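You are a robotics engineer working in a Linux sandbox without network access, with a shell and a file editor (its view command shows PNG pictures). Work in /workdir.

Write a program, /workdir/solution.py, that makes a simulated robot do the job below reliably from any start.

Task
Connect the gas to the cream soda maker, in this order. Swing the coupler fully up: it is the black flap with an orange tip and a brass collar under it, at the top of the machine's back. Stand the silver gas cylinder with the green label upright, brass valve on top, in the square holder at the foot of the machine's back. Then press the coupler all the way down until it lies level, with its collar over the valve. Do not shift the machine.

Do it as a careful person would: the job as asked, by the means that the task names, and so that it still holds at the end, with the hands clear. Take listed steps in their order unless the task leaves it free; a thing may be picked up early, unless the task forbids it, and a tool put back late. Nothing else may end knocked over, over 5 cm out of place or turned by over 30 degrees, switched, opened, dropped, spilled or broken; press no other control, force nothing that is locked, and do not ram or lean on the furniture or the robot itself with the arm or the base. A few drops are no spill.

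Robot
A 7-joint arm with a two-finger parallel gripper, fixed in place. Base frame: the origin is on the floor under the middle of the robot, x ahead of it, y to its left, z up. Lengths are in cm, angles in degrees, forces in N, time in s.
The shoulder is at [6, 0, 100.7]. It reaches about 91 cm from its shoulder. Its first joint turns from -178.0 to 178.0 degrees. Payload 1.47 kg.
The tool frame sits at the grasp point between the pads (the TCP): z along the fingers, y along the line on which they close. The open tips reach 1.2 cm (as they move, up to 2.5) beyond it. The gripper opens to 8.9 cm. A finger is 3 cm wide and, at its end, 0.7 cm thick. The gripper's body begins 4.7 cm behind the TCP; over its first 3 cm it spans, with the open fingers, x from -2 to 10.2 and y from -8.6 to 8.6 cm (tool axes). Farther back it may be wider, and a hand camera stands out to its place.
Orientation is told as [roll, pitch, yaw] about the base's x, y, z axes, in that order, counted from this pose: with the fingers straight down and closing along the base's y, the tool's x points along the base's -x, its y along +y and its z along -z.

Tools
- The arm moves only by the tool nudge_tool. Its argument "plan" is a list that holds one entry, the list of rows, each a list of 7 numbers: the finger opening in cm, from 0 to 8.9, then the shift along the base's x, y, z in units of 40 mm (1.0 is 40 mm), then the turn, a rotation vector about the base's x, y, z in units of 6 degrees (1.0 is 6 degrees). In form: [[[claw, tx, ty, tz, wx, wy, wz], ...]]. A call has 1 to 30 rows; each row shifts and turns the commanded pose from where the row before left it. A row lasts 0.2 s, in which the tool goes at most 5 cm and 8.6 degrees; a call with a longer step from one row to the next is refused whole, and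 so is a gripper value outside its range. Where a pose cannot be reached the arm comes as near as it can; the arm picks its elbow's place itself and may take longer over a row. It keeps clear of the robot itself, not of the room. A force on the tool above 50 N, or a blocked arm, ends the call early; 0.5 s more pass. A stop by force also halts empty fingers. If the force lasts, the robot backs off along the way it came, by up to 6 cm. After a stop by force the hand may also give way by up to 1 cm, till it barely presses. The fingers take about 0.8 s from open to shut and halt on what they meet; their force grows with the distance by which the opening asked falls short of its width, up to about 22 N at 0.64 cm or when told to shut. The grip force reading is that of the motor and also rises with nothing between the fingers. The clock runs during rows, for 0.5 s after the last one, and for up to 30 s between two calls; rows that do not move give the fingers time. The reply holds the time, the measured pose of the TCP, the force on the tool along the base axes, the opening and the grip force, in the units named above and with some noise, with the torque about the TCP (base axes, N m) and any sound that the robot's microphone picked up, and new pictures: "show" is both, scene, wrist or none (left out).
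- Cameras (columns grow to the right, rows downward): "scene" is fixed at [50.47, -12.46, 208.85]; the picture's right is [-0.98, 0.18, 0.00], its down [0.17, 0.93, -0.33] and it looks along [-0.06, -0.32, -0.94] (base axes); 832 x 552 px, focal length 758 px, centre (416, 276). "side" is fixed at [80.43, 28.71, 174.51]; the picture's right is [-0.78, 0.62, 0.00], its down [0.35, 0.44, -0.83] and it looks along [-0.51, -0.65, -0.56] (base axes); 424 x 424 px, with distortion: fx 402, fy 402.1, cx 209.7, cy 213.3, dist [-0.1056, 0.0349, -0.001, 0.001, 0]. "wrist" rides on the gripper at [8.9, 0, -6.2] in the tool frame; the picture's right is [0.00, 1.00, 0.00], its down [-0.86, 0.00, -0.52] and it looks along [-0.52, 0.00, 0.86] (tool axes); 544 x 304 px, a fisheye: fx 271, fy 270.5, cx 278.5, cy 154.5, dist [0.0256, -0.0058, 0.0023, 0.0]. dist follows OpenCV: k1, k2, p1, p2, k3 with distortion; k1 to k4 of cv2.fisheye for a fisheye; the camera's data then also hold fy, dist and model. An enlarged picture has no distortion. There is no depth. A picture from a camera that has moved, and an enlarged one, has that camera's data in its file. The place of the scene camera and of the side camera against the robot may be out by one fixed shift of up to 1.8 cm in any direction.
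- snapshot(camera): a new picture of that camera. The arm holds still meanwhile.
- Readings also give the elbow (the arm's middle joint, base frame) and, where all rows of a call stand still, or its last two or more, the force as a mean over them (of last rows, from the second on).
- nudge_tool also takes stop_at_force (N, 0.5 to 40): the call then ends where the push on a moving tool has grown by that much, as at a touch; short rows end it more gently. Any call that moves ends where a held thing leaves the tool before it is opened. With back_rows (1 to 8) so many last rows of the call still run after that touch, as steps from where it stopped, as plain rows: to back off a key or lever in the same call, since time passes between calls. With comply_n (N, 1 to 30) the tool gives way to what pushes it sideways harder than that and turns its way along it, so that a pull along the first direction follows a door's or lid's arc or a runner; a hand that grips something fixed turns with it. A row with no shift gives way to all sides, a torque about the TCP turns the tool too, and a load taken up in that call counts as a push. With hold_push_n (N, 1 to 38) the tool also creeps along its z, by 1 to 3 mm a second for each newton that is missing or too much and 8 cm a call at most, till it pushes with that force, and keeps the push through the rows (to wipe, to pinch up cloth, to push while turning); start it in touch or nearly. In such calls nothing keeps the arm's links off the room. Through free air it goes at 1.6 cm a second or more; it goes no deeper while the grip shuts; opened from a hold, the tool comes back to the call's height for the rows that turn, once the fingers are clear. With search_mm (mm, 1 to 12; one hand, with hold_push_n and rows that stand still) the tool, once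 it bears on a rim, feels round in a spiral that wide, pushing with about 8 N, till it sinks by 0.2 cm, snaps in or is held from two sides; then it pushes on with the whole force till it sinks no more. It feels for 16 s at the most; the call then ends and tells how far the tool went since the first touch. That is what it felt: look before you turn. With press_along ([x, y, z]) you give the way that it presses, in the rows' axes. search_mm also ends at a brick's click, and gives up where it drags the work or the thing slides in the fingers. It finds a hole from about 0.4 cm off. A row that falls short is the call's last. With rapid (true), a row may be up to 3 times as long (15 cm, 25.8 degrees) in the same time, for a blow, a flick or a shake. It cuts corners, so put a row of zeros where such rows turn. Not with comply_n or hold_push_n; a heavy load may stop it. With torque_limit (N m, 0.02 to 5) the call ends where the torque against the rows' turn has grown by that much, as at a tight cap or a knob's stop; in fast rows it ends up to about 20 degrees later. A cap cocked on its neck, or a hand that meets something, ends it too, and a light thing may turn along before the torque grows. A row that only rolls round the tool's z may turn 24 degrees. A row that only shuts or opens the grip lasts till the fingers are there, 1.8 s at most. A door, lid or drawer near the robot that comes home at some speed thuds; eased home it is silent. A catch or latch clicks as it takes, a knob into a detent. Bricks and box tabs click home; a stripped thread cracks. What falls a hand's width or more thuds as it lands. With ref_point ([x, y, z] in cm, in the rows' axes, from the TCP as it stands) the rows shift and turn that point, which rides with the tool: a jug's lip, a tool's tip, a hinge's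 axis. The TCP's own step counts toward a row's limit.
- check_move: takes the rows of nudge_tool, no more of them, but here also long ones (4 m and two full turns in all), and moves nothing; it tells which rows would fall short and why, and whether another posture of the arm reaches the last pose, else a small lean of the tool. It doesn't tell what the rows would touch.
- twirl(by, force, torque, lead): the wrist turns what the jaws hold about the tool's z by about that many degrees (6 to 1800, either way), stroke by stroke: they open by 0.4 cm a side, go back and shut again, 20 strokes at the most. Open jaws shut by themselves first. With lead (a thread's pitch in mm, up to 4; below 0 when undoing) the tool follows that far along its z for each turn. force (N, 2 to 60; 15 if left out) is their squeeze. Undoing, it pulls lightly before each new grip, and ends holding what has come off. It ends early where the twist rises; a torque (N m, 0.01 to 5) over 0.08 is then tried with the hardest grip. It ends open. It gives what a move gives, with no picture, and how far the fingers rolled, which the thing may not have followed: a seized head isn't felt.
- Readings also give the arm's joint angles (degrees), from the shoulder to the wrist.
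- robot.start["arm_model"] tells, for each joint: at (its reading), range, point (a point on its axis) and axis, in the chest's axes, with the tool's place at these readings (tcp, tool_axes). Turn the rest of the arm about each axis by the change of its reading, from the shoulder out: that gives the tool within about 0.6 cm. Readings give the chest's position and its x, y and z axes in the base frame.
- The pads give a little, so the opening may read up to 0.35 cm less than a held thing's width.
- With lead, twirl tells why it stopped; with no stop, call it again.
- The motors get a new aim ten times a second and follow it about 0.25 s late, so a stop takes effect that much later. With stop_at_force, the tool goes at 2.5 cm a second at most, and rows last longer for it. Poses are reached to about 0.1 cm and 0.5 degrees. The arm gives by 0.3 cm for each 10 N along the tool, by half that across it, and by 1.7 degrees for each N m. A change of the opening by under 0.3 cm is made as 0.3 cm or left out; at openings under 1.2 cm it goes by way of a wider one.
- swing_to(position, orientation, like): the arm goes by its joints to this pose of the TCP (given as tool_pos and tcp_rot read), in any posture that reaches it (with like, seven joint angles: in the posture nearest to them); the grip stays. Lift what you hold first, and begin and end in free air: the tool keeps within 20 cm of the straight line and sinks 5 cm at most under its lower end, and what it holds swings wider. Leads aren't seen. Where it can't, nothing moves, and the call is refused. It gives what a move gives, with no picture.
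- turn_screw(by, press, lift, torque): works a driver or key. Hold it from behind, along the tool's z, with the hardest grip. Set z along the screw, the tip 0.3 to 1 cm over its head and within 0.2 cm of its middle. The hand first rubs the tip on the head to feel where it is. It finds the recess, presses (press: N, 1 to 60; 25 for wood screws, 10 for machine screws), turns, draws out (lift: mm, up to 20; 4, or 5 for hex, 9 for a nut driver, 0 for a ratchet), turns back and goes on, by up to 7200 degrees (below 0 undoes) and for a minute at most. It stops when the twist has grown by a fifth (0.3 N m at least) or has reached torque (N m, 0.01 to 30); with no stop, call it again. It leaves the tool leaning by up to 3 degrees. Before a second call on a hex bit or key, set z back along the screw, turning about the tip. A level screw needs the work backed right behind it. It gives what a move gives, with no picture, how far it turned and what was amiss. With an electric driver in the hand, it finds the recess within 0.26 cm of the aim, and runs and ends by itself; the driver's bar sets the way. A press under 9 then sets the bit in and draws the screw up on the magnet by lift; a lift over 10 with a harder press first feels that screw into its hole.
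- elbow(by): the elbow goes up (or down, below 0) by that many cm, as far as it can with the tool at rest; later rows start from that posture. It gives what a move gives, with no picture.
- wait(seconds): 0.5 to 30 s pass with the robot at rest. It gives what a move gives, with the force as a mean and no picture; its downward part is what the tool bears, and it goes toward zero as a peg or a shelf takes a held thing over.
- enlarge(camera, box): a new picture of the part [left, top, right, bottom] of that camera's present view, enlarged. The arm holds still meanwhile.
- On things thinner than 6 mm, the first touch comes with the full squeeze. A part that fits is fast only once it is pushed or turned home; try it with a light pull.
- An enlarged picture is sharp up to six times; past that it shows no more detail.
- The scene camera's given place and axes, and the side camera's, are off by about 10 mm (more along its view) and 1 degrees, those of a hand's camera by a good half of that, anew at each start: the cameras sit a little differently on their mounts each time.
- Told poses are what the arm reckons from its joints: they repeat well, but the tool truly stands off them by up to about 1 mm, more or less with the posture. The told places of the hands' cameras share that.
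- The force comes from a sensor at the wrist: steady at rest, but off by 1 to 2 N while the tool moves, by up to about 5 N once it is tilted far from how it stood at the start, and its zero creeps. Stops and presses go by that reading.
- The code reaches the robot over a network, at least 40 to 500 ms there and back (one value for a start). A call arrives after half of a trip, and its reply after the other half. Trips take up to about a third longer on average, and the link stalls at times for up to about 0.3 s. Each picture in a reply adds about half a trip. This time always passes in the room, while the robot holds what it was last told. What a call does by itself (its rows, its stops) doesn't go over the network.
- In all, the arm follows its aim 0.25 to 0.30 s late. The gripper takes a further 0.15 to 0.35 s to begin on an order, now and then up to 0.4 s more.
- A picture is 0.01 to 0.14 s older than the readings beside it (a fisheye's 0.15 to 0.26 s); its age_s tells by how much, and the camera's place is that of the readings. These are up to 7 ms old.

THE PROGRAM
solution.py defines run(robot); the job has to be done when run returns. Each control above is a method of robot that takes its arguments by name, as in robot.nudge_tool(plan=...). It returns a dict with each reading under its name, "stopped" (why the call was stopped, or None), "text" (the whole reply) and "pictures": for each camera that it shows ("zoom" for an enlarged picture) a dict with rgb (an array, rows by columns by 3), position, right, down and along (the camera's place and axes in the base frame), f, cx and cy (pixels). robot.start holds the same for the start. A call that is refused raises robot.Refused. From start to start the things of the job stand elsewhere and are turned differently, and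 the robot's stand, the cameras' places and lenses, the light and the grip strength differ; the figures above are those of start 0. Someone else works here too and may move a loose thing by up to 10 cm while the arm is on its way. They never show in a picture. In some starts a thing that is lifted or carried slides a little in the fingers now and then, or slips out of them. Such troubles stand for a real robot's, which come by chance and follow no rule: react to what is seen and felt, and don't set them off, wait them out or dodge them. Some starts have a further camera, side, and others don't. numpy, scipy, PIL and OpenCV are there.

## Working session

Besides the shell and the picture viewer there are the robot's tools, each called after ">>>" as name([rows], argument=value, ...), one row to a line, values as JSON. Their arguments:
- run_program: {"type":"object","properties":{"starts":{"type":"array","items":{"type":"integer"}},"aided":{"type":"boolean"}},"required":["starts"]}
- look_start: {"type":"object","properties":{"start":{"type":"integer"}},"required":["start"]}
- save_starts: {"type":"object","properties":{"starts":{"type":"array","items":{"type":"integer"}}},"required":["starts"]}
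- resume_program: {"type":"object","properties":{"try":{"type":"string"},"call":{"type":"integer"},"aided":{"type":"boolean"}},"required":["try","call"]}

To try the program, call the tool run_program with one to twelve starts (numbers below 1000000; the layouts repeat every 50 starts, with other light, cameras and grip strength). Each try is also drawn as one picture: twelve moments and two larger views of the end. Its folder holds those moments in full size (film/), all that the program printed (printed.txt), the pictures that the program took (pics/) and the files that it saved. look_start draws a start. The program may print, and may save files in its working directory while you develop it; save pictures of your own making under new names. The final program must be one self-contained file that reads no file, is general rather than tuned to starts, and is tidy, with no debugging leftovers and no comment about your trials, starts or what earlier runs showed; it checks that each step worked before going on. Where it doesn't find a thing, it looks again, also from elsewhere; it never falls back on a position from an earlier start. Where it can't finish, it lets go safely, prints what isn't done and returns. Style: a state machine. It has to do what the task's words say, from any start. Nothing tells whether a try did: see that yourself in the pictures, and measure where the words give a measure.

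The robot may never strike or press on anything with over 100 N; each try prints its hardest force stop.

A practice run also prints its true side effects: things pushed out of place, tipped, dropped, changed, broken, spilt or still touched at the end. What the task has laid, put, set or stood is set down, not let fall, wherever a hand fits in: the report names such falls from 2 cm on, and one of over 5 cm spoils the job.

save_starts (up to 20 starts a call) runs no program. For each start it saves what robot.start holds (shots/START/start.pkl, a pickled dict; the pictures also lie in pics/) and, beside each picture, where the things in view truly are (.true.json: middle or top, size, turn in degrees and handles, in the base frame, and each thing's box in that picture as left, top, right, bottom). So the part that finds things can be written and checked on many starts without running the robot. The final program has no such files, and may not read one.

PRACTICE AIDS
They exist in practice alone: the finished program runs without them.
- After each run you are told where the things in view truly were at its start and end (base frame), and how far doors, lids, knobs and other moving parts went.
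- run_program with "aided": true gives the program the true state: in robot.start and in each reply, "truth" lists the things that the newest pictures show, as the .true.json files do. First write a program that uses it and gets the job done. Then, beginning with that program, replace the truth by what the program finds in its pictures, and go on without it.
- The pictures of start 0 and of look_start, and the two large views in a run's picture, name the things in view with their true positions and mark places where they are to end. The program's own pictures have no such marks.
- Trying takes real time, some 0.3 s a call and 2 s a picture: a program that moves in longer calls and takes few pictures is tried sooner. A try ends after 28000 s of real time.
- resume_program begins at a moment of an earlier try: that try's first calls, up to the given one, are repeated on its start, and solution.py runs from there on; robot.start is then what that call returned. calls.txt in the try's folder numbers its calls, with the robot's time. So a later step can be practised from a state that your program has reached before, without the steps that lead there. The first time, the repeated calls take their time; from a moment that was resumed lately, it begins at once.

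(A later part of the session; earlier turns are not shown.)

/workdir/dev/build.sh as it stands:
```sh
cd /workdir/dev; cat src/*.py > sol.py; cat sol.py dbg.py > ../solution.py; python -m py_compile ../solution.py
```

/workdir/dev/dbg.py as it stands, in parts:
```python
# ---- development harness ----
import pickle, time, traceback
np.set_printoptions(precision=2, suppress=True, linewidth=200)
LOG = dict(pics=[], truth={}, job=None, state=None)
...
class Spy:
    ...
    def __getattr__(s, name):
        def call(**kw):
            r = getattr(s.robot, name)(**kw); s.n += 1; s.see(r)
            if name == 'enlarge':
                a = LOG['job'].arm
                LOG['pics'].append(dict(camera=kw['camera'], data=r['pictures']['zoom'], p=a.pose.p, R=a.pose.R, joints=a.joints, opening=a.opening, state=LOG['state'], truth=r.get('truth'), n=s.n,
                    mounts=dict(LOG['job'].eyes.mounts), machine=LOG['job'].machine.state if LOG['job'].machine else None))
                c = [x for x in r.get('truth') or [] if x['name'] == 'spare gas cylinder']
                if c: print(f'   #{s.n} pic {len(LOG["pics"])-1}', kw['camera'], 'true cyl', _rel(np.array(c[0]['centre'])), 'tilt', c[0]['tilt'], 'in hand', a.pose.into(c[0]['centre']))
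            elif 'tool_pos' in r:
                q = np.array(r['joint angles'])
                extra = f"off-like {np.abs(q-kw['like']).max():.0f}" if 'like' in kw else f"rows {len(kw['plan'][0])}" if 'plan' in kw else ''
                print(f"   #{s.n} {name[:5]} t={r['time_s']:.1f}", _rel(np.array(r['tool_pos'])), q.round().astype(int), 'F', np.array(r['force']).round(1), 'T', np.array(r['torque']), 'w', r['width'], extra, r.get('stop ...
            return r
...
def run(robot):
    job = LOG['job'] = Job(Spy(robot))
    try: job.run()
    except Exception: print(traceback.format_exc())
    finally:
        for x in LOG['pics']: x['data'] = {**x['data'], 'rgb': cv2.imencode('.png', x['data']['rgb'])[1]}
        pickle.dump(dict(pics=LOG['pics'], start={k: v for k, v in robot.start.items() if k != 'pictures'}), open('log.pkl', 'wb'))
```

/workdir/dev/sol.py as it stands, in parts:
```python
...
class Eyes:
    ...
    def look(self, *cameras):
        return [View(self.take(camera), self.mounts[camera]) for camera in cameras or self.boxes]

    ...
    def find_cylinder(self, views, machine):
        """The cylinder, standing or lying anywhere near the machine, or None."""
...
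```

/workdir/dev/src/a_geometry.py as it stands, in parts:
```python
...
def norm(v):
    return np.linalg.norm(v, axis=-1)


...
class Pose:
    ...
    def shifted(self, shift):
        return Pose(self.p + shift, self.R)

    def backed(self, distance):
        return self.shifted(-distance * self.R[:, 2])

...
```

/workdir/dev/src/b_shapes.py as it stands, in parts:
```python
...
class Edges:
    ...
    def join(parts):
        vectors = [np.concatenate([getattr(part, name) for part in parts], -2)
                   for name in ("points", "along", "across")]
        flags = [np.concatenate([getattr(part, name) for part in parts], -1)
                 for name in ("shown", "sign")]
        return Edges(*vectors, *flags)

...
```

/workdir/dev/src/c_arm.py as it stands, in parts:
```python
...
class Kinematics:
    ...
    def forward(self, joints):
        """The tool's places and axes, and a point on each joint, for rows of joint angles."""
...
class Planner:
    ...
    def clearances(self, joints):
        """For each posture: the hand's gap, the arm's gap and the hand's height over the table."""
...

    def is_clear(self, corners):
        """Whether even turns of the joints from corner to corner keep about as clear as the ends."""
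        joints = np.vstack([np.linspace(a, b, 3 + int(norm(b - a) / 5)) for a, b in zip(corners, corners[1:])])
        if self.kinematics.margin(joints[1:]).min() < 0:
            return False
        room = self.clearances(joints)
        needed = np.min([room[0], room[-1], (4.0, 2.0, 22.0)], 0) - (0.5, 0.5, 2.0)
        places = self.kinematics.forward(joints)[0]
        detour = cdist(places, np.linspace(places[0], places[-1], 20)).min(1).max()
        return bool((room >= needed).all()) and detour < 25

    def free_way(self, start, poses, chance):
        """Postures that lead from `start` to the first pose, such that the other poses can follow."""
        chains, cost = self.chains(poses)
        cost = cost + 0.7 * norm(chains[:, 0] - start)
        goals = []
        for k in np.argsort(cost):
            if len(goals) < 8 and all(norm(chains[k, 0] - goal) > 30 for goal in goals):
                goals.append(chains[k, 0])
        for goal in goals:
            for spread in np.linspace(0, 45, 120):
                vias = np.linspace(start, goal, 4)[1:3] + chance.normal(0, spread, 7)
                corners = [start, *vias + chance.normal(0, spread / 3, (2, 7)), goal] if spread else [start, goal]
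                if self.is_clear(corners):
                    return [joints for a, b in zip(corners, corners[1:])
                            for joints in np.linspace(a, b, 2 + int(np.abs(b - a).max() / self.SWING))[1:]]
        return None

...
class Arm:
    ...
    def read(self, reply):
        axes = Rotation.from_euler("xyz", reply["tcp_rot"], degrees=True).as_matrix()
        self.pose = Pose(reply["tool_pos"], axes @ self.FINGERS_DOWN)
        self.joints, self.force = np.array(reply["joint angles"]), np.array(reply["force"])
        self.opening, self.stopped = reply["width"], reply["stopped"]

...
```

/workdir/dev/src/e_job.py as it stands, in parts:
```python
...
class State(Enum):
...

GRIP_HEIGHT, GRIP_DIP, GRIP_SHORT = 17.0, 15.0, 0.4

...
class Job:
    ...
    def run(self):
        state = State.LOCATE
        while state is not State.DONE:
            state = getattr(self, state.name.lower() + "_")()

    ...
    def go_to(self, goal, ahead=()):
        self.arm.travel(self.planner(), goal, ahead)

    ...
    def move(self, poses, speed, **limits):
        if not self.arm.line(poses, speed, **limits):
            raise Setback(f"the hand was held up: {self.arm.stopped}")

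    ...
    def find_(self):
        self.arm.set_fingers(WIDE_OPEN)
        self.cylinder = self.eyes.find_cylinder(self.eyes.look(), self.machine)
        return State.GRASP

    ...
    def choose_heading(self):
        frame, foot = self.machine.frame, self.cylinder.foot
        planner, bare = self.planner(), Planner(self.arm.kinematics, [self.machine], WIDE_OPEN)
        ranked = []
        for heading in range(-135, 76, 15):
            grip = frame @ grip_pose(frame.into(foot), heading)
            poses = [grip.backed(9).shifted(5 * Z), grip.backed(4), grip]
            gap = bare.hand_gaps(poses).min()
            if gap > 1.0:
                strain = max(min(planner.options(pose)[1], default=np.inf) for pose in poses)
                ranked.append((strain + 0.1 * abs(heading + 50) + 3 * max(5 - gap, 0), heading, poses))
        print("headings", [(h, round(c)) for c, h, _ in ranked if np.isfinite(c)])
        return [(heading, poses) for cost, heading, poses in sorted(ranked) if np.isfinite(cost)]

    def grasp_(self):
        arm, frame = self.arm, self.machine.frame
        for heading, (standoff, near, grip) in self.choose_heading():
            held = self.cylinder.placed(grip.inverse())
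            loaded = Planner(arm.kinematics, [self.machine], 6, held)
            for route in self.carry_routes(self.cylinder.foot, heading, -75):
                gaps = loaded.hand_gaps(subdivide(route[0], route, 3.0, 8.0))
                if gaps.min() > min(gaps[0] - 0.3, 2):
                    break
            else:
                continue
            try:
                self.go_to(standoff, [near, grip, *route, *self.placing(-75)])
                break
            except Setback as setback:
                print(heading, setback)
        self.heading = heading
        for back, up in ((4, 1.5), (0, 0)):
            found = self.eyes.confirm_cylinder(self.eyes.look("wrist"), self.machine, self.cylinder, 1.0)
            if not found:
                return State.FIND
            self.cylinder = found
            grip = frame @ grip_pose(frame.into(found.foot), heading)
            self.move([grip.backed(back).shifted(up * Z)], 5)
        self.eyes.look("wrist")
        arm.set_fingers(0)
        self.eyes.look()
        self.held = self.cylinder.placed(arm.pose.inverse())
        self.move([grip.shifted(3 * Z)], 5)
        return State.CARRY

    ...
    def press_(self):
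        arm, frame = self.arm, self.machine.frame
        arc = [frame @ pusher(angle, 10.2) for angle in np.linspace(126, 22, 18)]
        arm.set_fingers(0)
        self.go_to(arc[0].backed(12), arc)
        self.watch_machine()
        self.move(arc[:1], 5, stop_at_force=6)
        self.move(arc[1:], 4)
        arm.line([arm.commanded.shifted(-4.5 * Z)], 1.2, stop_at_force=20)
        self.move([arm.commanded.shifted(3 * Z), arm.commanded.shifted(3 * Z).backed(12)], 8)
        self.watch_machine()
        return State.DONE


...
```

View /workdir/runs/014_start22/film.png

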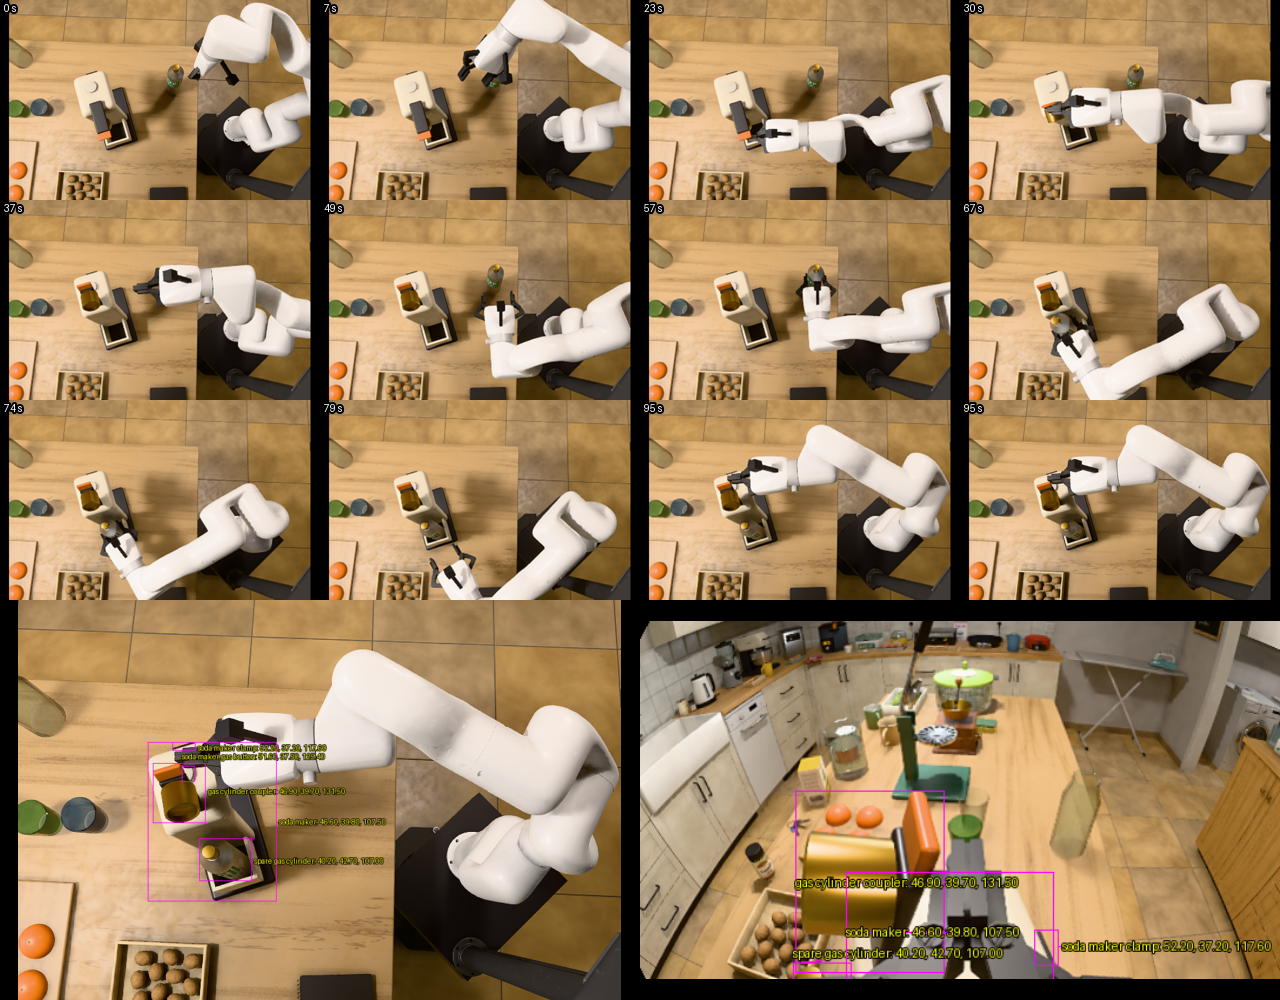

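```bash
cd /workdir/dev; python - <<'E'
p='src/e_job.py'; s=open(p).read()
s=s.replace("np.linspace(126, 22, 18)","np.linspace(135, 22, 20)")
s=s.replace("poses = [grip.backed(9).shifted(5 * Z), grip.backed(4), grip]","poses = [grip.backed(back).shifted(up * Z) for back, up in APPROACH]")
s=s.replace("GRIP_HEIGHT, GRIP_DIP,","APPROACH = ((9, 20), (9, 11), (8, 4), (4, 1.5), (0, 0))\nGRIP_HEIGHT, GRIP_DIP,")
s=s.replace("for heading, (standoff, near, grip) in self.choose_heading():\n","for heading, poses in self.choose_heading():\n            grip = poses[-1]\n")
s=s.replace("self.go_to(standoff, [near, grip, *route,","self.go_to(poses[0], [*poses[1:], *route,")
s=s.replace("for back, up in ((4, 1.5), (0, 0)):","for back, up in APPROACH[1:]:")
s=s.replace('''            if not found:
                return State.FIND
''','''            if not found:
                self.move([arm.commanded.shifted((poses[0].p[2] + 3 - arm.commanded.p[2]) * Z)], 8)
                return State.FIND
''')
s=s.replace('''        self.cylinder = self.eyes.find_cylinder(self.eyes.look(), self.machine)
''','''        self.cylinder = self.eyes.find_cylinder(self.eyes.look(), self.machine) or self.cylinder
''')
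s=s.replace('''        while state is not State.DONE:
            state =''','''        for _ in range(14):
            if state is State.DONE:
                break
            state =''')
open(p,'w').write(s)
p='src/c_arm.py'; s=open(p).read()
s=s.replace('''        room = self.clearances(joints)
        needed = np.min([room[0], room[-1], (4.0, 2.0, 22.0)], 0) - (0.5, 0.5, 2.0)
        places = self.kinematics.forward(joints)[0]
        detour = cdist(places, np.linspace(places[0], places[-1], 20)).min(1).max()
        return bool((room >= needed).all()) and detour < 25
''','''        room, places = self.clearances(joints), self.kinematics.forward(joints)[0]
        eased = [room[end] + np.outer(norm(places - places[end]), (widening, 0, 0)) for end in (0, -1)]
        needed = np.minimum(np.minimum(*eased), (6.5, 2.0, 22.0)) - (0.7, 0.5, 2.0)
        detour = cdist(places, np.linspace(places[0], places[-1], 20)).min(1).max()
        return bool((room >= needed).all()) and detour < 25
''').replace("def is_clear(self, corners):","def is_clear(self, corners, widening=0.0):").replace("if self.is_clear(corners):","if self.is_clear(corners, widening=0.15):")
open(p,'w').write(s)
p='dbg.py'; s=open(p).read()
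s=s.replace('''f"off-like {np.abs(q-kw['like']).max():.0f}" if''','''f"off-like {np.abs(q-kw['like']).max():.0f} {np.round(kw['like']) if np.abs(q-kw['like']).max()>5 else ''}" if''')
s=s.replace("r.get('stopped') or ''","(r.get('stopped') or '')[:70]")
s=s.replace('''        for x in LOG['pics']: x['data']''','''        sys.stdout = out; open('full.txt', 'w').write(buf.getvalue())
        print('\\n'.join(l for l in buf.getvalue().split('\\n') if l and not l.startswith('   ') and not l.startswith('=='))[-900:])
        print(' '.join(l[3:].strip('_') for l in buf.getvalue().split('\\n') if l.startswith('==')))
        for x in LOG['pics']: x['data']''')
s=s.replace("    job = LOG['job'] = Job(Spy(robot))","    out = sys.stdout; buf = sys.stdout = io.StringIO()\n    job = LOG['job'] = Job(Spy(robot))").replace("import pickle, time, traceback","import pickle, time, traceback, sys, io")
open(p,'w').write(s)
E
sed -i 's/print("headings"/print("   headings"/' src/e_job.py; sh build.sh
```

```text
(no output)
```

>>> run_program(starts=[1,3,5,13,16,19], aided=true)

```text
start 1: the program ran to its end; ended at 115 s after 84 calls; force stops 0; side effects: none; picture: runs/015_start1/film.png
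truly, at the start (base frame, cm): gas cylinder coupler middle [60.1, -30.5, 124.2], turned to -3.0 degrees (shut -3.0, open 110.0); spare gas cylinder middle [47.6, -54.7, 105.0], turned -166.0 degrees; gas cylinder bay top [60.4, -29.8, 92.0], turned -25.0 degrees; soda maker middle [57.5, -36.0, 107.5], turned -25.0 degrees
truly, at the end (base frame, cm): gas cylinder coupler middle [60.1, -30.4, 124.4], turned to -0.6 degrees (shut -3.0, open 110.0); spare gas cylinder middle [60.5, -29.8, 107.0], turned 124.0 degrees; soda maker gas button middle [55.2, -41.0, 125.4], slid to -0.0 (shut 0.0, open 0.4); soda maker clamp middle [54.9, -41.6, 117.6], slid to 0.04 (shut 0.0, open 3.8); soda maker middle [57.5, -36.0, 107.5], turned -25.0 degrees
truly, parts that move: gas cylinder coupler turns from -3 (shut) to 110 (open) degrees: -3 at the start, -3 to 110 on the way, -0.6 at the end; soda maker gas button slides from 0 (shut) to 4 (open) mm: -0 at the start, -0 to -0 on the way, -0 at the end; soda maker clamp slides from 0 (shut) to 38 (open) mm: 0.2 at the start, 0.2 to 0.4 on the way, 0.4 at the end

locate survey raise find grasp carry set_down inspect press

start 3: the program ran to its end; ended at 140 s after 94 calls; force stops 0; side effects: none; picture: runs/015_start3/film.png
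truly, at the start (base frame, cm): gas cylinder coupler middle [64.0, 0.9, 124.2], turned to -3.0 degrees (shut -3.0, open 110.0); spare gas cylinder middle [47.0, -14.8, 105.0], turned 41.0 degrees; gas cylinder bay top [63.8, 1.7, 92.0], turned 20.0 degrees; soda maker gas button middle [68.0, -10.0, 125.4], slid to -0.0 (shut 0.0, open 0.4); soda maker clamp middle [68.2, -10.6, 117.7], slid to 0.02 (shut 0.0, open 3.8); soda maker middle [66.1, -4.8, 107.5], turned 20.0 degrees
truly, at the end (base frame, cm): gas cylinder coupler middle [66.2, -5.1, 131.5], turned to 109.7 degrees (shut -3.0, open 110.0); spare gas cylinder middle [47.0, -14.8, 105.0], turned 41.0 degrees; gas cylinder bay top [63.8, 1.7, 92.0], turned 20.0 degrees; soda maker gas button middle [68.0, -10.0, 125.4], slid to -0.0 (shut 0.0, open 0.4); soda maker clamp middle [68.2, -10.6, 117.6], slid to 0.03 (shut 0.0, open 3.8); soda maker middle [66.1, -4.8, 107.5], turned 20.0 degrees
truly, parts that move: gas cylinder coupler turns from -3 (shut) to 110 (open) degrees: -3 at the start, -3 to 109.7 on the way, 109.7 at the end; soda maker gas button slides from 0 (shut) to 4 (open) mm: -0 at the start, -0 to -0 on the way, -0 at the end; soda maker clamp slides from 0 (shut) to 38 (open) mm: 0.2 at the start, 0.2 to 0.3 on the way, 0.3 at the end

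locate survey raise find grasp find grasp find grasp find grasp find grasp find

start 5: the program ran to its end; ended at 66 s after 43 calls; force stops 0; side effects: cylinder is still touched; picture: runs/015_start5/film.png
truly, at the start (base frame, cm): gas cylinder coupler middle [51.7, 45.9, 124.2], turned to -3.0 degrees (shut -3.0, open 110.0); spare gas cylinder middle [66.5, 10.0, 105.0], turned -153.0 degrees; gas cylinder bay top [51.0, 46.3, 92.0], turned 65.0 degrees
truly, at the end (base frame, cm): gas cylinder coupler middle [57.5, 43.2, 131.5], turned to 109.9 degrees (shut -3.0, open 110.0); spare gas cylinder middle [66.5, 10.1, 108.1], turned -153.0 degrees; gas cylinder bay top [51.0, 46.3, 92.0], turned 65.0 degrees; soda maker clamp middle [62.8, 40.7, 117.6], slid to 0.03 (shut 0.0, open 3.8); soda maker middle [57.2, 43.3, 107.5], turned 65.0 degrees; soda maker gas button middle [62.2, 41.0, 125.4], slid to -0.0 (shut 0.0, open 0.4)
truly, parts that move: gas cylinder coupler turns from -3 (shut) to 110 (open) degrees: -3 at the start, -3 to 109.9 on the way, 109.9 at the end; soda maker gas button slides from 0 (shut) to 4 (open) mm: -0 at the start, -0 to -0 on the way, -0 at the end; soda maker clamp slides from 0 (shut) to 38 (open) mm: 0.2 at the start, 0.2 to 0.3 on the way, 0.3 at the end
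Traceback (most recent call last):
  File "solution.py", line 1229, in run
  File "solution.py", line 1001, in run
  File "solution.py", line 1213, in g
  File "solution.py", line 1145, in carry_
<run_path>.Setback: no way to carry
locate survey raise find grasp carry

start 13: the program ran to its end; ended at 107 s after 62 calls; force stops 0; side effects: none; picture: runs/015_start13/film.png
truly, at the start (base frame, cm): gas cylinder coupler middle [-0.9, 59.0, 124.2], turned to -3.0 degrees (shut -3.0, open 110.0); spare gas cylinder middle [33.7, 39.6, 105.0], turned 16.0 degrees; gas cylinder bay top [-1.7, 58.8, 92.0], turned 110.0 degrees
truly, at the end (base frame, cm): gas cylinder coupler middle [5.1, 61.2, 131.5], turned to 110.0 degrees (shut -3.0, open 110.0); spare gas cylinder middle [33.7, 39.6, 105.0], turned 16.0 degrees; gas cylinder bay top [-1.7, 58.8, 92.0], turned 110.0 degrees; soda maker gas button middle [10.0, 63.0, 125.4], slid to -0.0 (shut 0.0, open 0.4); soda maker clamp middle [10.6, 63.2, 117.6], slid to 0.03 (shut 0.0, open 3.8); soda maker middle [4.8, 61.1, 107.5], turned 110.0 degrees
truly, parts that move: gas cylinder coupler turns from -3 (shut) to 110 (open) degrees: -3 at the start, -3 to 110 on the way, 110 at the end; soda maker gas button slides from 0 (shut) to 4 (open) mm: -0 at the start, -0 to -0 on the way, -0 at the end; soda maker clamp slides from 0 (shut) to 38 (open) mm: 0.2 at the start, 0.2 to 0.3 on the way, 0.3 at the end
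ere is no clear way for the arm
30 there is no clear way for the arm
-30 there is no clear way for the arm
-45 there is no clear way for the arm
-60 there is no clear way for the arm
-15 there is no clear way for the arm
0 there is no clear way for the arm
-75 there is no clear way for the arm
-90 there is no clear way for the arm
-105 there is no clear way for the arm
15 there is no clear way for the arm
-120 there is no clear way for the arm
30 there is no clear way for the arm
-30 there is no clear way for the arm
-45 there is no clear way for the arm
-60 there is no clear way for the arm
-15 there is no clear way for the arm
0 there is no clear way for the arm
-75 there is no clear way for the arm
-90 there is no clear way for the arm
-105 there is no clear way for the arm
15 there is no clear way for the arm
-120 there is no clear way for the arm
30 there is no clear way for the arm
locate survey raise find grasp find grasp find grasp find grasp find grasp find

start 16: the program ran to its end; ended at 148 s after 95 calls; force stops 0; side effects: none; picture: runs/015_start16/film.png
truly, at the start (base frame, cm): gas cylinder coupler middle [9.1, 74.0, 124.2], turned to -3.0 degrees (shut -3.0, open 110.0); spare gas cylinder middle [44.4, 70.2, 105.0], turned -12.0 degrees; gas cylinder bay top [8.3, 73.8, 92.0], turned 110.0 degrees
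truly, at the end (base frame, cm): gas cylinder coupler middle [15.1, 76.2, 131.5], turned to 110.0 degrees (shut -3.0, open 110.0); spare gas cylinder middle [44.4, 70.2, 105.0], turned -12.0 degrees; gas cylinder bay top [8.3, 73.8, 92.0], turned 110.0 degrees; soda maker gas button middle [20.0, 78.0, 125.4], slid to -0.0 (shut 0.0, open 0.4); soda maker clamp middle [20.6, 78.2, 117.6], slid to 0.03 (shut 0.0, open 3.8); soda maker middle [14.8, 76.1, 107.5], turned 110.0 degrees
truly, parts that move: gas cylinder coupler turns from -3 (shut) to 110 (open) degrees: -3 at the start, -3 to 110 on the way, 110 at the end; soda maker gas button slides from 0 (shut) to 4 (open) mm: -0 at the start, -0 to -0 on the way, -0 at the end; soda maker clamp slides from 0 (shut) to 38 (open) mm: 0.2 at the start, 0.2 to 0.3 on the way, 0.3 at the end
the arm refused a swing: it found no way there; nothing moved
locate survey raise find grasp find grasp find grasp find grasp find grasp find

start 19: the program ran to its end; ended at 117 s after 93 calls; force stops 0; side effects: none; picture: runs/015_start19/film.png
truly, at the start (base frame, cm): gas cylinder coupler middle [31.8, -58.8, 124.2], turned to -3.0 degrees (shut -3.0, open 110.0); spare gas cylinder middle [7.4, -75.9, 105.0], turned -96.0 degrees; gas cylinder bay top [32.1, -58.1, 92.0], turned -25.0 degrees; notebook middle [38.9, -19.8, 90.6], turned 139.0 degrees
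truly, at the end (base frame, cm): gas cylinder coupler middle [29.1, -64.6, 131.5], turned to 109.9 degrees (shut -3.0, open 110.0); spare gas cylinder middle [7.4, -75.9, 105.0], turned -96.0 degrees; gas cylinder bay top [32.1, -58.1, 92.0], turned -25.0 degrees; soda maker gas button middle [26.9, -69.3, 125.4], slid to -0.0 (shut 0.0, open 0.4); soda maker clamp middle [26.6, -69.9, 117.6], slid to 0.03 (shut 0.0, open 3.8); soda maker middle [29.2, -64.3, 107.5], turned -25.0 degrees
truly, parts that move: gas cylinder coupler turns from -3 (shut) to 110 (open) degrees: -3 at the start, -3 to 109.9 on the way, 109.9 at the end; soda maker gas button slides from 0 (shut) to 4 (open) mm: -0 at the start, -0 to -0 on the way, -0 at the end; soda maker clamp slides from 0 (shut) to 38 (open) mm: 0.2 at the start, 0.2 to 0.3 on the way, 0.3 at the end

locate survey raise find grasp find grasp find grasp find grasp find grasp find
```

```bash
cd /workdir/runs; for s in 3 16 19; do echo "#### $s"; sed -n '/== find_/,$p' 015_start$s/full.txt | grep -v " pic " | cut -c1-200 | head -32; done; grep -h "off-like" 015*/full.txt | grep -E "off-like ([6-9]|[0-9]{2})" | cut -c1-220; grep -h calibrate 015*/full.txt | cut -c1-300
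```

```text
#### 3
== find_
   #24 nudge t=44.3 [-15.01  -3.41  49.13] [ 28 -45 -27 126 -22  13   4] F [0.1 0.  0.2] T [0.   0.02 0.01] w 8.89 rows 1  
      fit fit_cylinder.scene [-0.01  0.02] err [0.03 0.04] shares [0.79 0.   0.77]
      cyl [ 46.79 -14.76  90.27] [-21.37  -9.82   0.  ] colours [0. 0. 1.]
   -> State.GRASP machine [ 63.51   1.77  90.27  19.99 109.89] cyl (array([ 46.79, -14.76,  90.27]), array([-21.37,  -9.82,   0.  ])) cpu 0.9
== grasp_
   headings [(-120, 15), (-105, 6), (-90, 5), (-75, 3), (-60, 3), (-45, 11), (-30, 7), (-15, 6), (0, 6), (15, 7), (30, 8), (45, 11), (60, 21)]
   #28 swing t=48.4 [-18.6    0.11  42.17] [ 16 -52 -13 133 -42  32  34] F [0.1 0.6 0.2] T [-0.02  0.04 -0.08] w 8.89 off-like 2   
   #29 swing t=50.1 [-25.93  -1.96  39.35] [  7 -58   0 140 -63  52  67] F [0.  0.  0.1] T [0.02 0.03 0.  ] w 8.89 off-like 1   
      fit fit_cylinder.scene [0.03 0.03] err [0.01 0.01] shares [0.76]
      cyl [ 46.86 -14.7   90.27] [-21.28  -9.79   0.  ] colours [1.]
   #31 nudge t=53.5 [-25.78  -1.87  30.33] [  4 -63   1 155 -70  46  77] F [0.  0.2 0.5] T [ 0.04  0.06 -0.02] w 8.89 rows 10  
      fit fit_cylinder.scene [0.04 0.  ] err [0.02 0.01] shares [0.73]
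      cyl [ 46.93 -14.7   90.27] [-21.21  -9.82   0.  ] colours [1.]
   #33 nudge t=56.6 [-25.31  -2.7   23.01] [  0 -63   0 164 -80  39  90] F [ 0.2 -0.1  0.1] T [0.03 0.04 0.  ] w 8.89 rows 8  
      fit fit_cylinder.scene [0.   0.01] err [0.02 0.01] shares [0.63]
      cyl [ 46.93 -14.69  90.27] [-21.21  -9.8    0.  ] colours [1.]
   #35 nudge t=59.1 [-23.35  -6.06  19.49] [ -3 -51  -4 162 -98  34 106] F [ 0.  -0.2  0. ] T [0.01 0.02 0.02] w 8.89 rows 6  
      fit fit_cylinder.scene [ 0.02 -0.02] err [0.01 0.01] shares [0.68]
      cyl [ 46.98 -14.72  90.27] [-21.17  -9.86   0.  ] colours [0.]
   #37 nudge t=63.5 [-23.33  -6.07  42.31] [  5 -49  -4 132 -65  47  65] F [ 0.  -0.1  0.2] T [0.03 0.03 0.01] w 8.89 rows 15  
   -> State.FIND machine [ 63.51   1.77  90.27  19.99 109.89] cyl (array([ 46.93, -14.69,  90.27]), array([-21.21,  -9.8 ,   0.  ])) cpu 0.8
== find_
   #38 nudge t=64.5 [-23.34  -6.09  42.31] [  5 -49  -4 132 -65  47  65] F [ 0.  -0.1  0.2] T [0.03 0.04 0.01] w 8.89 rows 1  
      fit fit_cylinder.scene [0.01 0.05] err [0.01 0.01] shares [0.82 0.83 0.72]
      cyl [ 46.81 -14.71  90.27] [-21.32  -9.78   0.  ] colours [1. 1. 1.]
   -> State.GRASP machine [ 63.51   1.77  90.27  19.99 109.89] cyl (array([ 46.81, -14.71,  90.27]), array([-21.32,  -9.78,   0.  ])) cpu 0.9
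== grasp_
   headings [(-120, 15), (-105, 6), (-90, 5), (-75, 3), (-60, 2), (-45, 11), (-30, 7), (-15, 6), (0, 6), (15, 7), (30, 8), (45, 11), (60, 21)]
   #42 swing t=68.1 [-25.86  -1.87  39.32] [  7 -58   0 140 -64  52  67] F [ 0.2 -0.2  0.4] T [0.05 0.06 0.  ] w 8.89 off-like 0   
      fit fit_cylinder.scene [ 0.05 -0.02] err [0.01 0.01] shares [0.75]
      cyl [ 46.9  -14.75  90.27] [-21.25  -9.85   0.  ] colours [1.]
#### 16
== find_
   #26 nudge t=51.6 [-15.11  -3.46  49.19] [-17  29 111  99 -31  10   4] F [ 0.3 -0.2  0.5] T [-0.08  0.02  0.03] w 8.88 rows 1  
      fit fit_cylinder.scene [0.01 0.03] err [0.03 0.02] shares [0.65 0.   0.77]
      cyl [44.42 70.05 89.97] [-15.75 -32.66   0.  ] colours [1. 0. 1.]
   -> State.GRASP machine [  8.33  73.63  89.97 110.09 109.82] cyl (array([44.42, 70.05, 89.97]), array([-15.75, -32.66,   0.  ])) cpu 0.9
== grasp_
   headings [(-90, 19), (-75, 7), (-60, 5), (-45, 5), (-30, 6), (-15, 9)]
   #30 swing t=56.3 [-22.2  -26.28  39.3 ] [ -3  31  79  87 -70  15  42] F [-0.4 -0.1  0.4] T [-0.04  0.03 -0.04] w 8.88 off-like 3   
      fit fit_cylinder.scene [-0.02  0.  ] err [0.01 0.01] shares [0.74]
      cyl [44.37 70.05 89.97] [-15.74 -32.62   0.  ] colours [0.99]
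   #32 nudge t=59.7 [-22.2  -26.21  30.36] [  3  26  61  92 -96   2  73] F [0.3 0.2 0.5] T [-0.07  0.04  0.01] w 8.88 rows 10  
      fit fit_cylinder.scene [ 0.01 -0.02] err [0.01 0.01] shares [0.65]
      cyl [44.39 70.02 89.97] [-15.78 -32.63   0.  ] colours [1.]
   #34 nudge t=62.8 [-21.46 -26.96  23.03] [   3   36   67   93 -127    9   96] F [-0.1  0.   0.6] T [-0.08  0.04 -0.02] w 8.88 rows 8  
      fit fit_cylinder.scene [0.01 0.01] err [0.01 0.02] shares [0.67]
      cyl [44.41 70.03 89.97] [-15.77 -32.65   0.  ] colours [1.]
   #36 nudge t=65.4 [-18.68 -29.63  19.56] [  10   46   64   85 -131   12   93] F [0.  0.  0.3] T [-0.04  0.03  0.01] w 8.88 rows 6  
      fit fit_cylinder.scene [0.02 0.04] err [0.01 0.01] shares [0.7]
      cyl [44.44 70.12 89.97] [-15.7  -32.71   0.  ] colours [0.]
   #38 nudge t=69.8 [-18.71 -29.62  42.24] [ 15  39  72  68 -67  25  31] F [0.4 0.2 0.3] T [-0.05  0.04  0.02] w 8.88 rows 15  
   -> State.FIND machine [  8.33  73.63  89.97 110.09 109.82] cyl (array([44.41, 70.03, 89.97]), array([-15.77, -32.65,   0.  ])) cpu 0.8
== find_
   #39 nudge t=70.9 [-18.7  -29.6   42.28] [ 15  39  72  68 -67  24  31] F [ 0.3 -0.1  0.3] T [-0.03  0.04  0.03] w 8.88 rows 1  
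      fit fit_cylinder.scene [0.   0.06] err [0.01 0.01] shares [0.52 0.76 0.77]
      cyl [44.41 70.11 89.97] [-15.7  -32.67   0.  ] colours [1.   0.92 1.  ]
   -> State.GRASP machine [  8.33  73.63  89.97 110.09 109.82] cyl (array([44.41, 70.11, 89.97]), array([-15.7 , -32.67,   0.  ])) cpu 0.9
== grasp_
   headings [(-90, 19), (-75, 7), (-60, 5), (-45, 5), (-30, 6), (-15, 9)]
   #43 swing t=75.0 [-22.11 -26.23  39.25] [ -3  30  78  87 -71  15  43] F [-0.1  0.  -0.3] T [0.02 0.   0.  ] w 8.88 off-like 3   
      fit fit_cylinder.scene [-0.01  0.02] err [0.01 0.01] shares [0.76]
      cyl [44.39 70.15 89.97] [-15.65 -32.67   0.  ] colours [0.98]
   #45 nudge t=78.5 [-22.16 -26.29  30.26] [  2  27  63  92 -95   4  71] F [0.2 0.1 0.6] T [-0.08  0.06  0.  ] w 8.88 rows 10  
#### 19
== find_
   #25 nudge t=42.5 [-15.31  -3.39  49.1 ] [  3 -46 -59 101  -1  28 -38] F [-0.2 -0.4 -0.3] T [ 0.   -0.02  0.05] w 8.87 rows 1  
      fit fit_cylinder.scene [0.09 0.13] err [0.01 0.02] shares [0.69 0.3  0.74]
      cyl [  7.39 -76.15  90.18] [-14.85 -26.78   0.  ] colours [1. 0. 1.]
   -> State.GRASP machine [ 32.07 -58.01  90.18 -24.68 110.42] cyl (array([  7.39, -76.15,  90.18]), array([-14.85, -26.78,   0.  ])) cpu 0.8
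== grasp_
   headings [(-75, 7), (-60, 4), (-45, 4), (-30, 6), (-15, 9)]
   #29 swing t=45.6 [-21.22 -20.4   39.33] [ 11 -27 -90  97   6  10 -34] F [-0.2 -0.5 -0.3] T [-0.01 -0.02  0.04] w 8.87 off-like 1   
      fit fit_cylinder.scene [-0.11  0.15] err [0.01 0.01] shares [0.73]
      cyl [  7.18 -75.86  90.18] [-15.17 -26.61   0.  ] colours [1.]
   #31 nudge t=48.4 [-21.62 -20.18  30.27] [ 10 -34 -90 110   4  -3 -39] F [-0.2 -0.4 -0.1] T [ 0.   -0.01  0.04] w 8.87 rows 10  
      fit fit_cylinder.scene [ 0.08 -0.06] err [0.01 0.02] shares [0.74]
      cyl [  7.34 -75.98  90.18] [-14.97 -26.65   0.  ] colours [1.]
   #33 nudge t=50.9 [-20.68 -20.91  22.99] [ 18 -40 -98 115   1 -12 -42] F [-0.3 -0.5 -0.2] T [ 0.   -0.01  0.05] w 8.87 rows 8  
      fit fit_cylinder.scene [-0.04  0.02] err [0.01 0.02] shares [0.57]
      cyl [  7.27 -75.95  90.18] [-15.05 -26.65   0.  ] colours [1.]
   #35 nudge t=53.1 [-18.06 -23.7   19.49] [  30  -45 -107  108    1  -14  -44] F [-0.3 -0.4 -0.3] T [-0.01 -0.01  0.06] w 8.87 rows 6  
      fit fit_cylinder.scene [0.01 0.02] err [0.01 0.02] shares [0.65]
      cyl [  7.29 -75.91  90.18] [-15.04 -26.61   0.  ] colours [0.]
   #37 nudge t=56.8 [-18.   -23.66  42.3 ] [  34  -27 -110   81    4   16  -30] F [-0.5 -0.5 -0.5] T [-0.06 -0.04  0.07] w 8.87 rows 15  
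   -> State.FIND machine [ 32.07 -58.01  90.18 -24.68 110.42] cyl (array([  7.27, -75.95,  90.18]), array([-15.05, -26.65,   0.  ])) cpu 0.8
== find_
   #38 nudge t=57.6 [-18.02 -23.67  42.26] [  34  -27 -110   81    4   16  -30] F [-0.2 -0.6 -0.5] T [-0.05 -0.04  0.06] w 8.87 rows 1  
      fit fit_cylinder.scene [ 0.08 -0.04] err [0.01 0.02] shares [0.5  0.52 0.77]
      cyl [  7.35 -76.08  90.18] [-14.91 -26.73   0.  ] colours [0.   0.96 1.  ]
   -> State.GRASP machine [ 32.07 -58.01  90.18 -24.68 110.42] cyl (array([  7.35, -76.08,  90.18]), array([-14.91, -26.73,   0.  ])) cpu 0.8
== grasp_
   headings [(-75, 6), (-60, 4), (-45, 4), (-30, 5), (-15, 9)]
   #42 swing t=60.4 [-21.27 -20.33  39.28] [ 11 -27 -90  98   7  10 -35] F [-0.6 -0.6 -0.4] T [-0.01 -0.03  0.07] w 8.87 off-like 0   
      fit fit_cylinder.scene [-0.05  0.09] err [0.01 0.01] shares [0.76]
      cyl [  7.25 -75.9   90.18] [-15.09 -26.61   0.  ] colours [1.]
   #44 nudge t=63.3 [-21.44 -20.17  30.32] [ 11 -34 -90 110   5  -2 -40] F [-0.3 -0.6 -0.2] T [ 0.   -0.03  0.06] w 8.87 rows 10  
   #7 swing t=6.4 [-21.15  -5.57  40.78] [ -20  -34  -26  111   28   63 -113] F [-0.5  0.  -0.5] T [ 0.01 -0.12  0.  ] w 8.88 off-like 31 [ 11. -47. -39. 112.  -1.  58. -93.]  
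   #48 swing t=61.0 [ -6.7  -27.36  19.97] [  46  -35 -100  126  -25  -20  -15] F [ -1.    0.  -11.1] T [-0.02 -0.1   0.08] w 5.96 off-like 6 [  47.  -34. -103.  126.  -31.  -21.   -9.]  
   #51 swing t=66.0 [-14.25 -15.26  19.95] [  65   48 -117  151  -14  -20   55] F [ -0.2  -0.2 -10.9] T [-0.03 -0.05  0.06] w 5.91 off-like 7 [  64.   49. -118.  151.  -20.  -19.   61.]  
   #7 swing t=9.3 [-17.29  10.25  39.38] [  31   -4   51   81   21   68 -138] F [ 0.3 -0.1  0.2] T [0.   0.03 0.02] w 8.88 off-like 6 [  37.   -4.   46.   81.   21.   67. -138.]  
   #13 swing t=19.3 [-19.17 -12.43  35.17] [ 50   0  21 107  -5   7   0] F [ 0.2 -0.1  0.1] T [-0.01  0.02  0.03] w 8.88 off-like 7 [ 57.  -0.  14. 107.  -5.   7.  -1.]  
   #4 swing t=4.8 [-23.44   3.04  42.18] [  23  -46  -52   66  -37  108 -174] F [-0.2 -0.1 -0.1] T [ 0.   -0.03  0.01] w 8.87 off-like 27 [  42.  -59.  -33.   63.  -64.  124. -163.]  
   #6 swing t=7.3 [-13.79  14.23  41.07] [-24 -18  54  89 -44  98 144] F [ 0.2 -0.1  0.1] T [ 0.03  0.04 -0.02] w 8.89 off-like 58 [-75. -65.  49.  92.  14.  84. 103.]  
   #12 swing t=15.4 [-13.27   7.63  34.17] [  0 -45  -6 153 -44 -14  38] F [ 0.2 -0.3  0. ] T [0.01 0.02 0.05] w 8.89 off-like 33 [  5. -46.  -2. 156. -11. -13.   9.]  
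   #15 swing t=20.7 [-13.28   7.45  34.13] [  1 -46  -3 155 -30 -12  26] F [0.1 0.2 0.2] T [ 0.01  0.03 -0.03] w 0.0 off-like 13 [  2. -46.  -1. 156. -17. -12.  15.]  
   #11 swing t=13.8 [-13.31   7.73  34.15] [ 67 -29  -5 143  38 -21 -37] F [0.1 0.2 0.5] T [-0.04  0.05  0.  ] w 8.88 off-like 26 [ 54. -29.  -0. 146.  12. -20. -11.]  
      fit Eyes.calibrate.scene [ 60.56 -29.8   90.06 -24.94  -3.13   0.47   0.73   2.36  -0.42  -0.22   0.24   0.62   0.44  -0.3   -0.07   0.44   0.04  -0.69   1.25   0.77   0.3   -0.21  -0.55] err [0.03 0.02 0.03 0.09 0.14] shares [0.92 0.92 0.88 0.93 0.95 0.84]
      fit Eyes.calibrate.scene [ -1.67  58.75  89.99 110.1   -3.04   1.07   0.22   2.4   -0.26   0.2    0.44  -0.51  -0.42   0.14  -0.23   0.05   0.63   0.82   0.77   0.64  -0.57  -0.09   0.19] err [0.01 0.03 0.03 0.09 0.13] shares [0.87 0.92 0.92 0.9  0.89 0.81]
      fit Eyes.calibrate.scene [  8.32  73.63  89.97 110.09  -3.07  -0.37  -2.47  -0.35   0.     0.2    0.4   -0.58   0.05   0.53  -0.39   0.22  -0.24   0.63  -2.02   0.54  -0.15  -0.1   -0.12] err [0.01 0.03 0.02 0.08 0.12] shares [0.88 0.84 0.89 0.94 0.95 0.9 ]
      fit Eyes.calibrate.scene [ 32.07 -58.    90.18 -24.62  -2.64   1.9   -1.42  -1.     0.99  -0.19   0.8   -0.16  -0.28  -0.09   0.13  -0.01  -0.03   0.54  -1.11   0.63  -0.07   0.17   0.66] err [0.03 0.02 0.02 0.1  0.16] shares [0.85 0.89 0.89 0.77 0.85 0.74]
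      fit Eyes.calibrate.scene [63.51  1.78 90.27 19.99 -3.15 -0.53  0.25  1.42  0.56 -0.23 -0.96  0.35 -0.18 -0.84  0.01 -0.46 -0.16 -0.53  0.72  0.71  0.37 -0.15  0.84] err [0.02 0.01 0.02 0.1  0.15] shares [0.95 0.82 0.63 0.86 0.94 0.79]
      fit Eyes.calibrate.scene [50.83 46.11 89.93 65.26 -3.    0.53 -1.1   1.74  0.44 -1.07  0.35  0.5   0.09 -1.01  0.08  0.19 -0.27  1.16 -1.22 -0.44  0.45 -0.16 -0.48] err [0.02 0.04 0.03 0.1  0.14] shares [0.86 0.85 0.94 0.95 0.93 0.9 ]
```

```bash
cd /workdir/runs; for f in 015*/full.txt; do echo $f; grep -E "swing|nudge" $f | grep -B1 -A1 -E "off-like ([0-9]{2})" | sed -E 's/F \[.*w [0-9.]+//' | cut -c1-200; done; grep -n "swing" 015_start3/calls.txt | head -5; grep -B6 -A3 refused 015_start16/full.txt | cut -c1-200; sed -n '/== grasp_/,$p' 015_start13/full.txt | head -5 | cut -c1-200;  sed -n '/== grasp_/,$p' 015_start5/full.txt | grep -v " pic " | cut -c1-200
```

```text
015_start1/full.txt
   #6 swing t=4.7 [-20.57   1.13  39.3 ] [  25  -35  -34   97  -20   81 -122]  off-like 1   
   #7 swing t=6.4 [-21.15  -5.57  40.78] [ -20  -34  -26  111   28   63 -113]  off-like 31 [ 11. -47. -39. 112.  -1.  58. -93.]  
   #9 swing t=7.9 [-21.56  -8.63  41.31] [-15 -42 -30 118  25  50 -81]  off-like 1   
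015_start13/full.txt
015_start16/full.txt
015_start19/full.txt
   #3 nudge t=2.1 [-20.31  47.84  40.06] [  77  -38  -35   76  -28  133 -152]  rows 3  
   #4 swing t=4.8 [-23.44   3.04  42.18] [  23  -46  -52   66  -37  108 -174]  off-like 27 [  42.  -59.  -33.   63.  -64.  124. -163.]  
   #6 swing t=7.4 [-20.79   4.75  41.77] [   3  -50  -48   89  -23   82 -132]  off-like 4   
015_start3/full.txt
   #4 swing t=4.2 [-21.51  -5.51  41.63] [-97 -15  49  71  39 112 141]  off-like 2   
   #6 swing t=7.3 [-13.79  14.23  41.07] [-24 -18  54  89 -44  98 144]  off-like 58 [-75. -65.  49.  92.  14.  84. 103.]  
   #8 swing t=9.3 [-13.76  15.37  42.24] [ -6 -25  39 104 -52  84 112]  off-like 1   
--
   #11 swing t=13.5 [-9.7  15.41 32.14] [  8 -40  12 137 -35  29  45]  off-like 1   
   #12 swing t=15.4 [-13.27   7.63  34.17] [  0 -45  -6 153 -44 -14  38]  off-like 33 [  5. -46.  -2. 156. -11. -13.   9.]  
   #14 nudge t=19.1 [-13.14   7.4   33.9 ] [  0 -45  -6 153 -44 -14  38]  rows 1  
   #15 swing t=20.7 [-13.28   7.45  34.13] [  1 -46  -3 155 -30 -12  26]  off-like 13 [  2. -46.  -1. 156. -17. -12.  15.]  
   #16 nudge t=26.4 [-1.82  4.43 32.47] [-16 -19  15 139 -19 -25  21]  rows 13  
015_start5/full.txt
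   #10 swing t=11.9 [-15.68  -8.16  31.98] [ 54 -22 -22 123  36  26 -46]  off-like 0   
   #11 swing t=13.8 [-13.31   7.73  34.15] [ 67 -29  -5 143  38 -21 -37]  off-like 26 [ 54. -29.  -0. 146.  12. -20. -11.]  
   #13 nudge t=17.4 [-12.56   8.42  34.21] [ 67 -29  -5 143  38 -21 -37]  rows 1  
4:4 4.2 s swing_to
6:6 7.3 s swing_to
8:8 9.3 s swing_to
9:9 11.2 s swing_to
11:11 13.5 s swing_to
   -> State.SURVEY machine [  8.92  76.17  90.   109.64  -3.  ] cyl (array([45.46, 72.41, 90.  ]), array([-15.82, -33.15,   0.  ])) cpu 0.6
== survey_
   #3 nudge t=2.9 [-70.94   1.65  40.03] [  73  -27  -28   78  -15  125 -141] F [ 0.  -0.2 -0.1] T [ 0.03 -0.01  0.  ] w 8.88 rows 3  
   #4 swing t=4.8 [-42.84  -0.63  41.39] [  50   -7   18   68   -9  107 -156] F [-0.3 -0.2  0.1] T [ 0.03 -0.03 -0.02] w 8.88 off-like 1   
   #5 swing t=6.8 [-23.52   3.04  42.22] [  26   12   64   58   -3   90 -171] F [ 0.  -0.1  0.1] T [0.01 0.   0.01] w 8.88 off-like 0   
   #6 pic 2 wrist true cyl [-17.55 -31.41  15.  ] tilt 0 in hand [-11.3  -32.18  28.3 ]
the arm refused a swing: it found no way there; nothing moved
   #7 swing t=9.3 [-17.29  10.25  39.38] [  31   -4   51   81   21   68 -138] F [ 0.3 -0.1  0.2] T [0.   0.03 0.02] w 8.88 off-like 6 [  37.   -4.   46.   81.   21.   67. -138.]  
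   #8 swing t=11.0 [-19.92   7.89  41.12] [  48  -19   27  104   44   45 -105] F [0.2 0.2 0.3] T [-0.05  0.02  0.03] w 8.88 off-like 1   
   #9 pic 3 wrist true cyl [-17.55 -31.41  15.  ] tilt 0 in hand [-42.98   2.01  19.53]
== grasp_
   headings [(-120, 7), (-105, 6), (-90, 6), (-75, 5), (-60, 4), (-45, 3), (-30, 3), (-15, 4), (0, 5), (15, 7), (30, 11)]
-30 there is no clear way for the arm
-45 there is no clear way for the arm
-60 there is no clear way for the arm
== grasp_
   headings [(-105, 7), (-90, 5), (-75, 3), (-60, 2), (-45, 1), (-30, 2), (-15, 4), (0, 7), (15, 10)]
   #27 swing t=47.1 [-23.65 -13.31  46.69] [ 66 -37 -36 121 -21  12   0] F [0.7 0.3 0.1] T [0.   0.03 0.01] w 8.88 off-like 2   
   #28 swing t=48.9 [-32.71 -23.02  39.33] [ 68 -44 -51 124 -62  14  31] F [0.2 0.1 0.5] T [ 0.    0.06 -0.01] w 8.88 off-like 3   
      fit fit_cylinder.scene [-0.1   0.01] err [0.01 0.01] shares [0.83]
      cyl [66.36  9.94 89.93] [-26.32 -29.25   0.  ] colours [1.]
   #30 nudge t=52.1 [-32.79 -22.81  30.36] [ 50 -29 -51 134 -72 -10  45] F [0.4 0.1 0.4] T [-0.02  0.07  0.  ] w 8.88 rows 10  
      fit fit_cylinder.scene [0.02 0.02] err [0.02 0.01] shares [0.7]
      cyl [66.39  9.98 89.93] [-26.27 -29.26   0.  ] colours [1.]
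   #32 nudge t=54.8 [-32.08 -23.53  23.04] [ 25 -12 -33 142 -50 -33  31] F [ 0.5  0.2 -0.1] T [0.02 0.01 0.  ] w 8.88 rows 8  
      fit fit_cylinder.scene [ 0.01 -0.  ] err [0.02 0.01] shares [0.67]
      cyl [66.42  9.98 89.93] [-26.26 -29.29   0.  ] colours [1.]
   #34 nudge t=57.1 [-29.25 -26.28  19.52] [ 26   0 -32 138 -42 -40  28] F [0.4 0.3 0.3] T [-0.01  0.05 -0.03] w 8.88 rows 6  
      fit fit_cylinder.scene [0.   0.01] err [0.01 0.01] shares [0.67]
      cyl [66.42 10.   89.93] [-26.24 -29.28   0.  ] colours [1.]
   #36 nudge t=59.3 [-26.52 -29.01  16.89] [ 26  11 -31 132 -38 -44  28] F [0.4 0.2 0. ] T [ 0.01  0.02 -0.01] w 8.88 rows 5  
   #38 nudge t=61.8 [-26.54 -28.97  16.9 ] [ 26  11 -31 132 -38 -44  28] F [ 0.1 -0.2  0.2] T [0.19 0.05 0.05] w 5.91 rows 1  
   #42 nudge t=65.2 [-26.45 -29.    20.01] [ 25   7 -30 130 -43 -39  33] F [  0.5   0.3 -10.3] T [-0.01  0.07 -0.02] w 5.91 rows 3  
   -> State.CARRY machine [ 50.84  46.1   89.93  65.22 109.77] cyl (array([66.42, 10.  , 89.93]), array([-26.24, -29.28,   0.  ])) cpu 1.2
== carry_
Traceback (most recent call last):
  File "solution.py", line 1229, in run
    try: job.run()
         ~~~~~~~^^
  File "solution.py", line 1001, in run
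    state = getattr(self, state.name.lower() + "_")()
  File "solution.py", line 1213, in g
    r = f(self)
  File "solution.py", line 1145, in carry_
    raise Setback("no way to carry")
<run_path>.Setback: no way to carry
```

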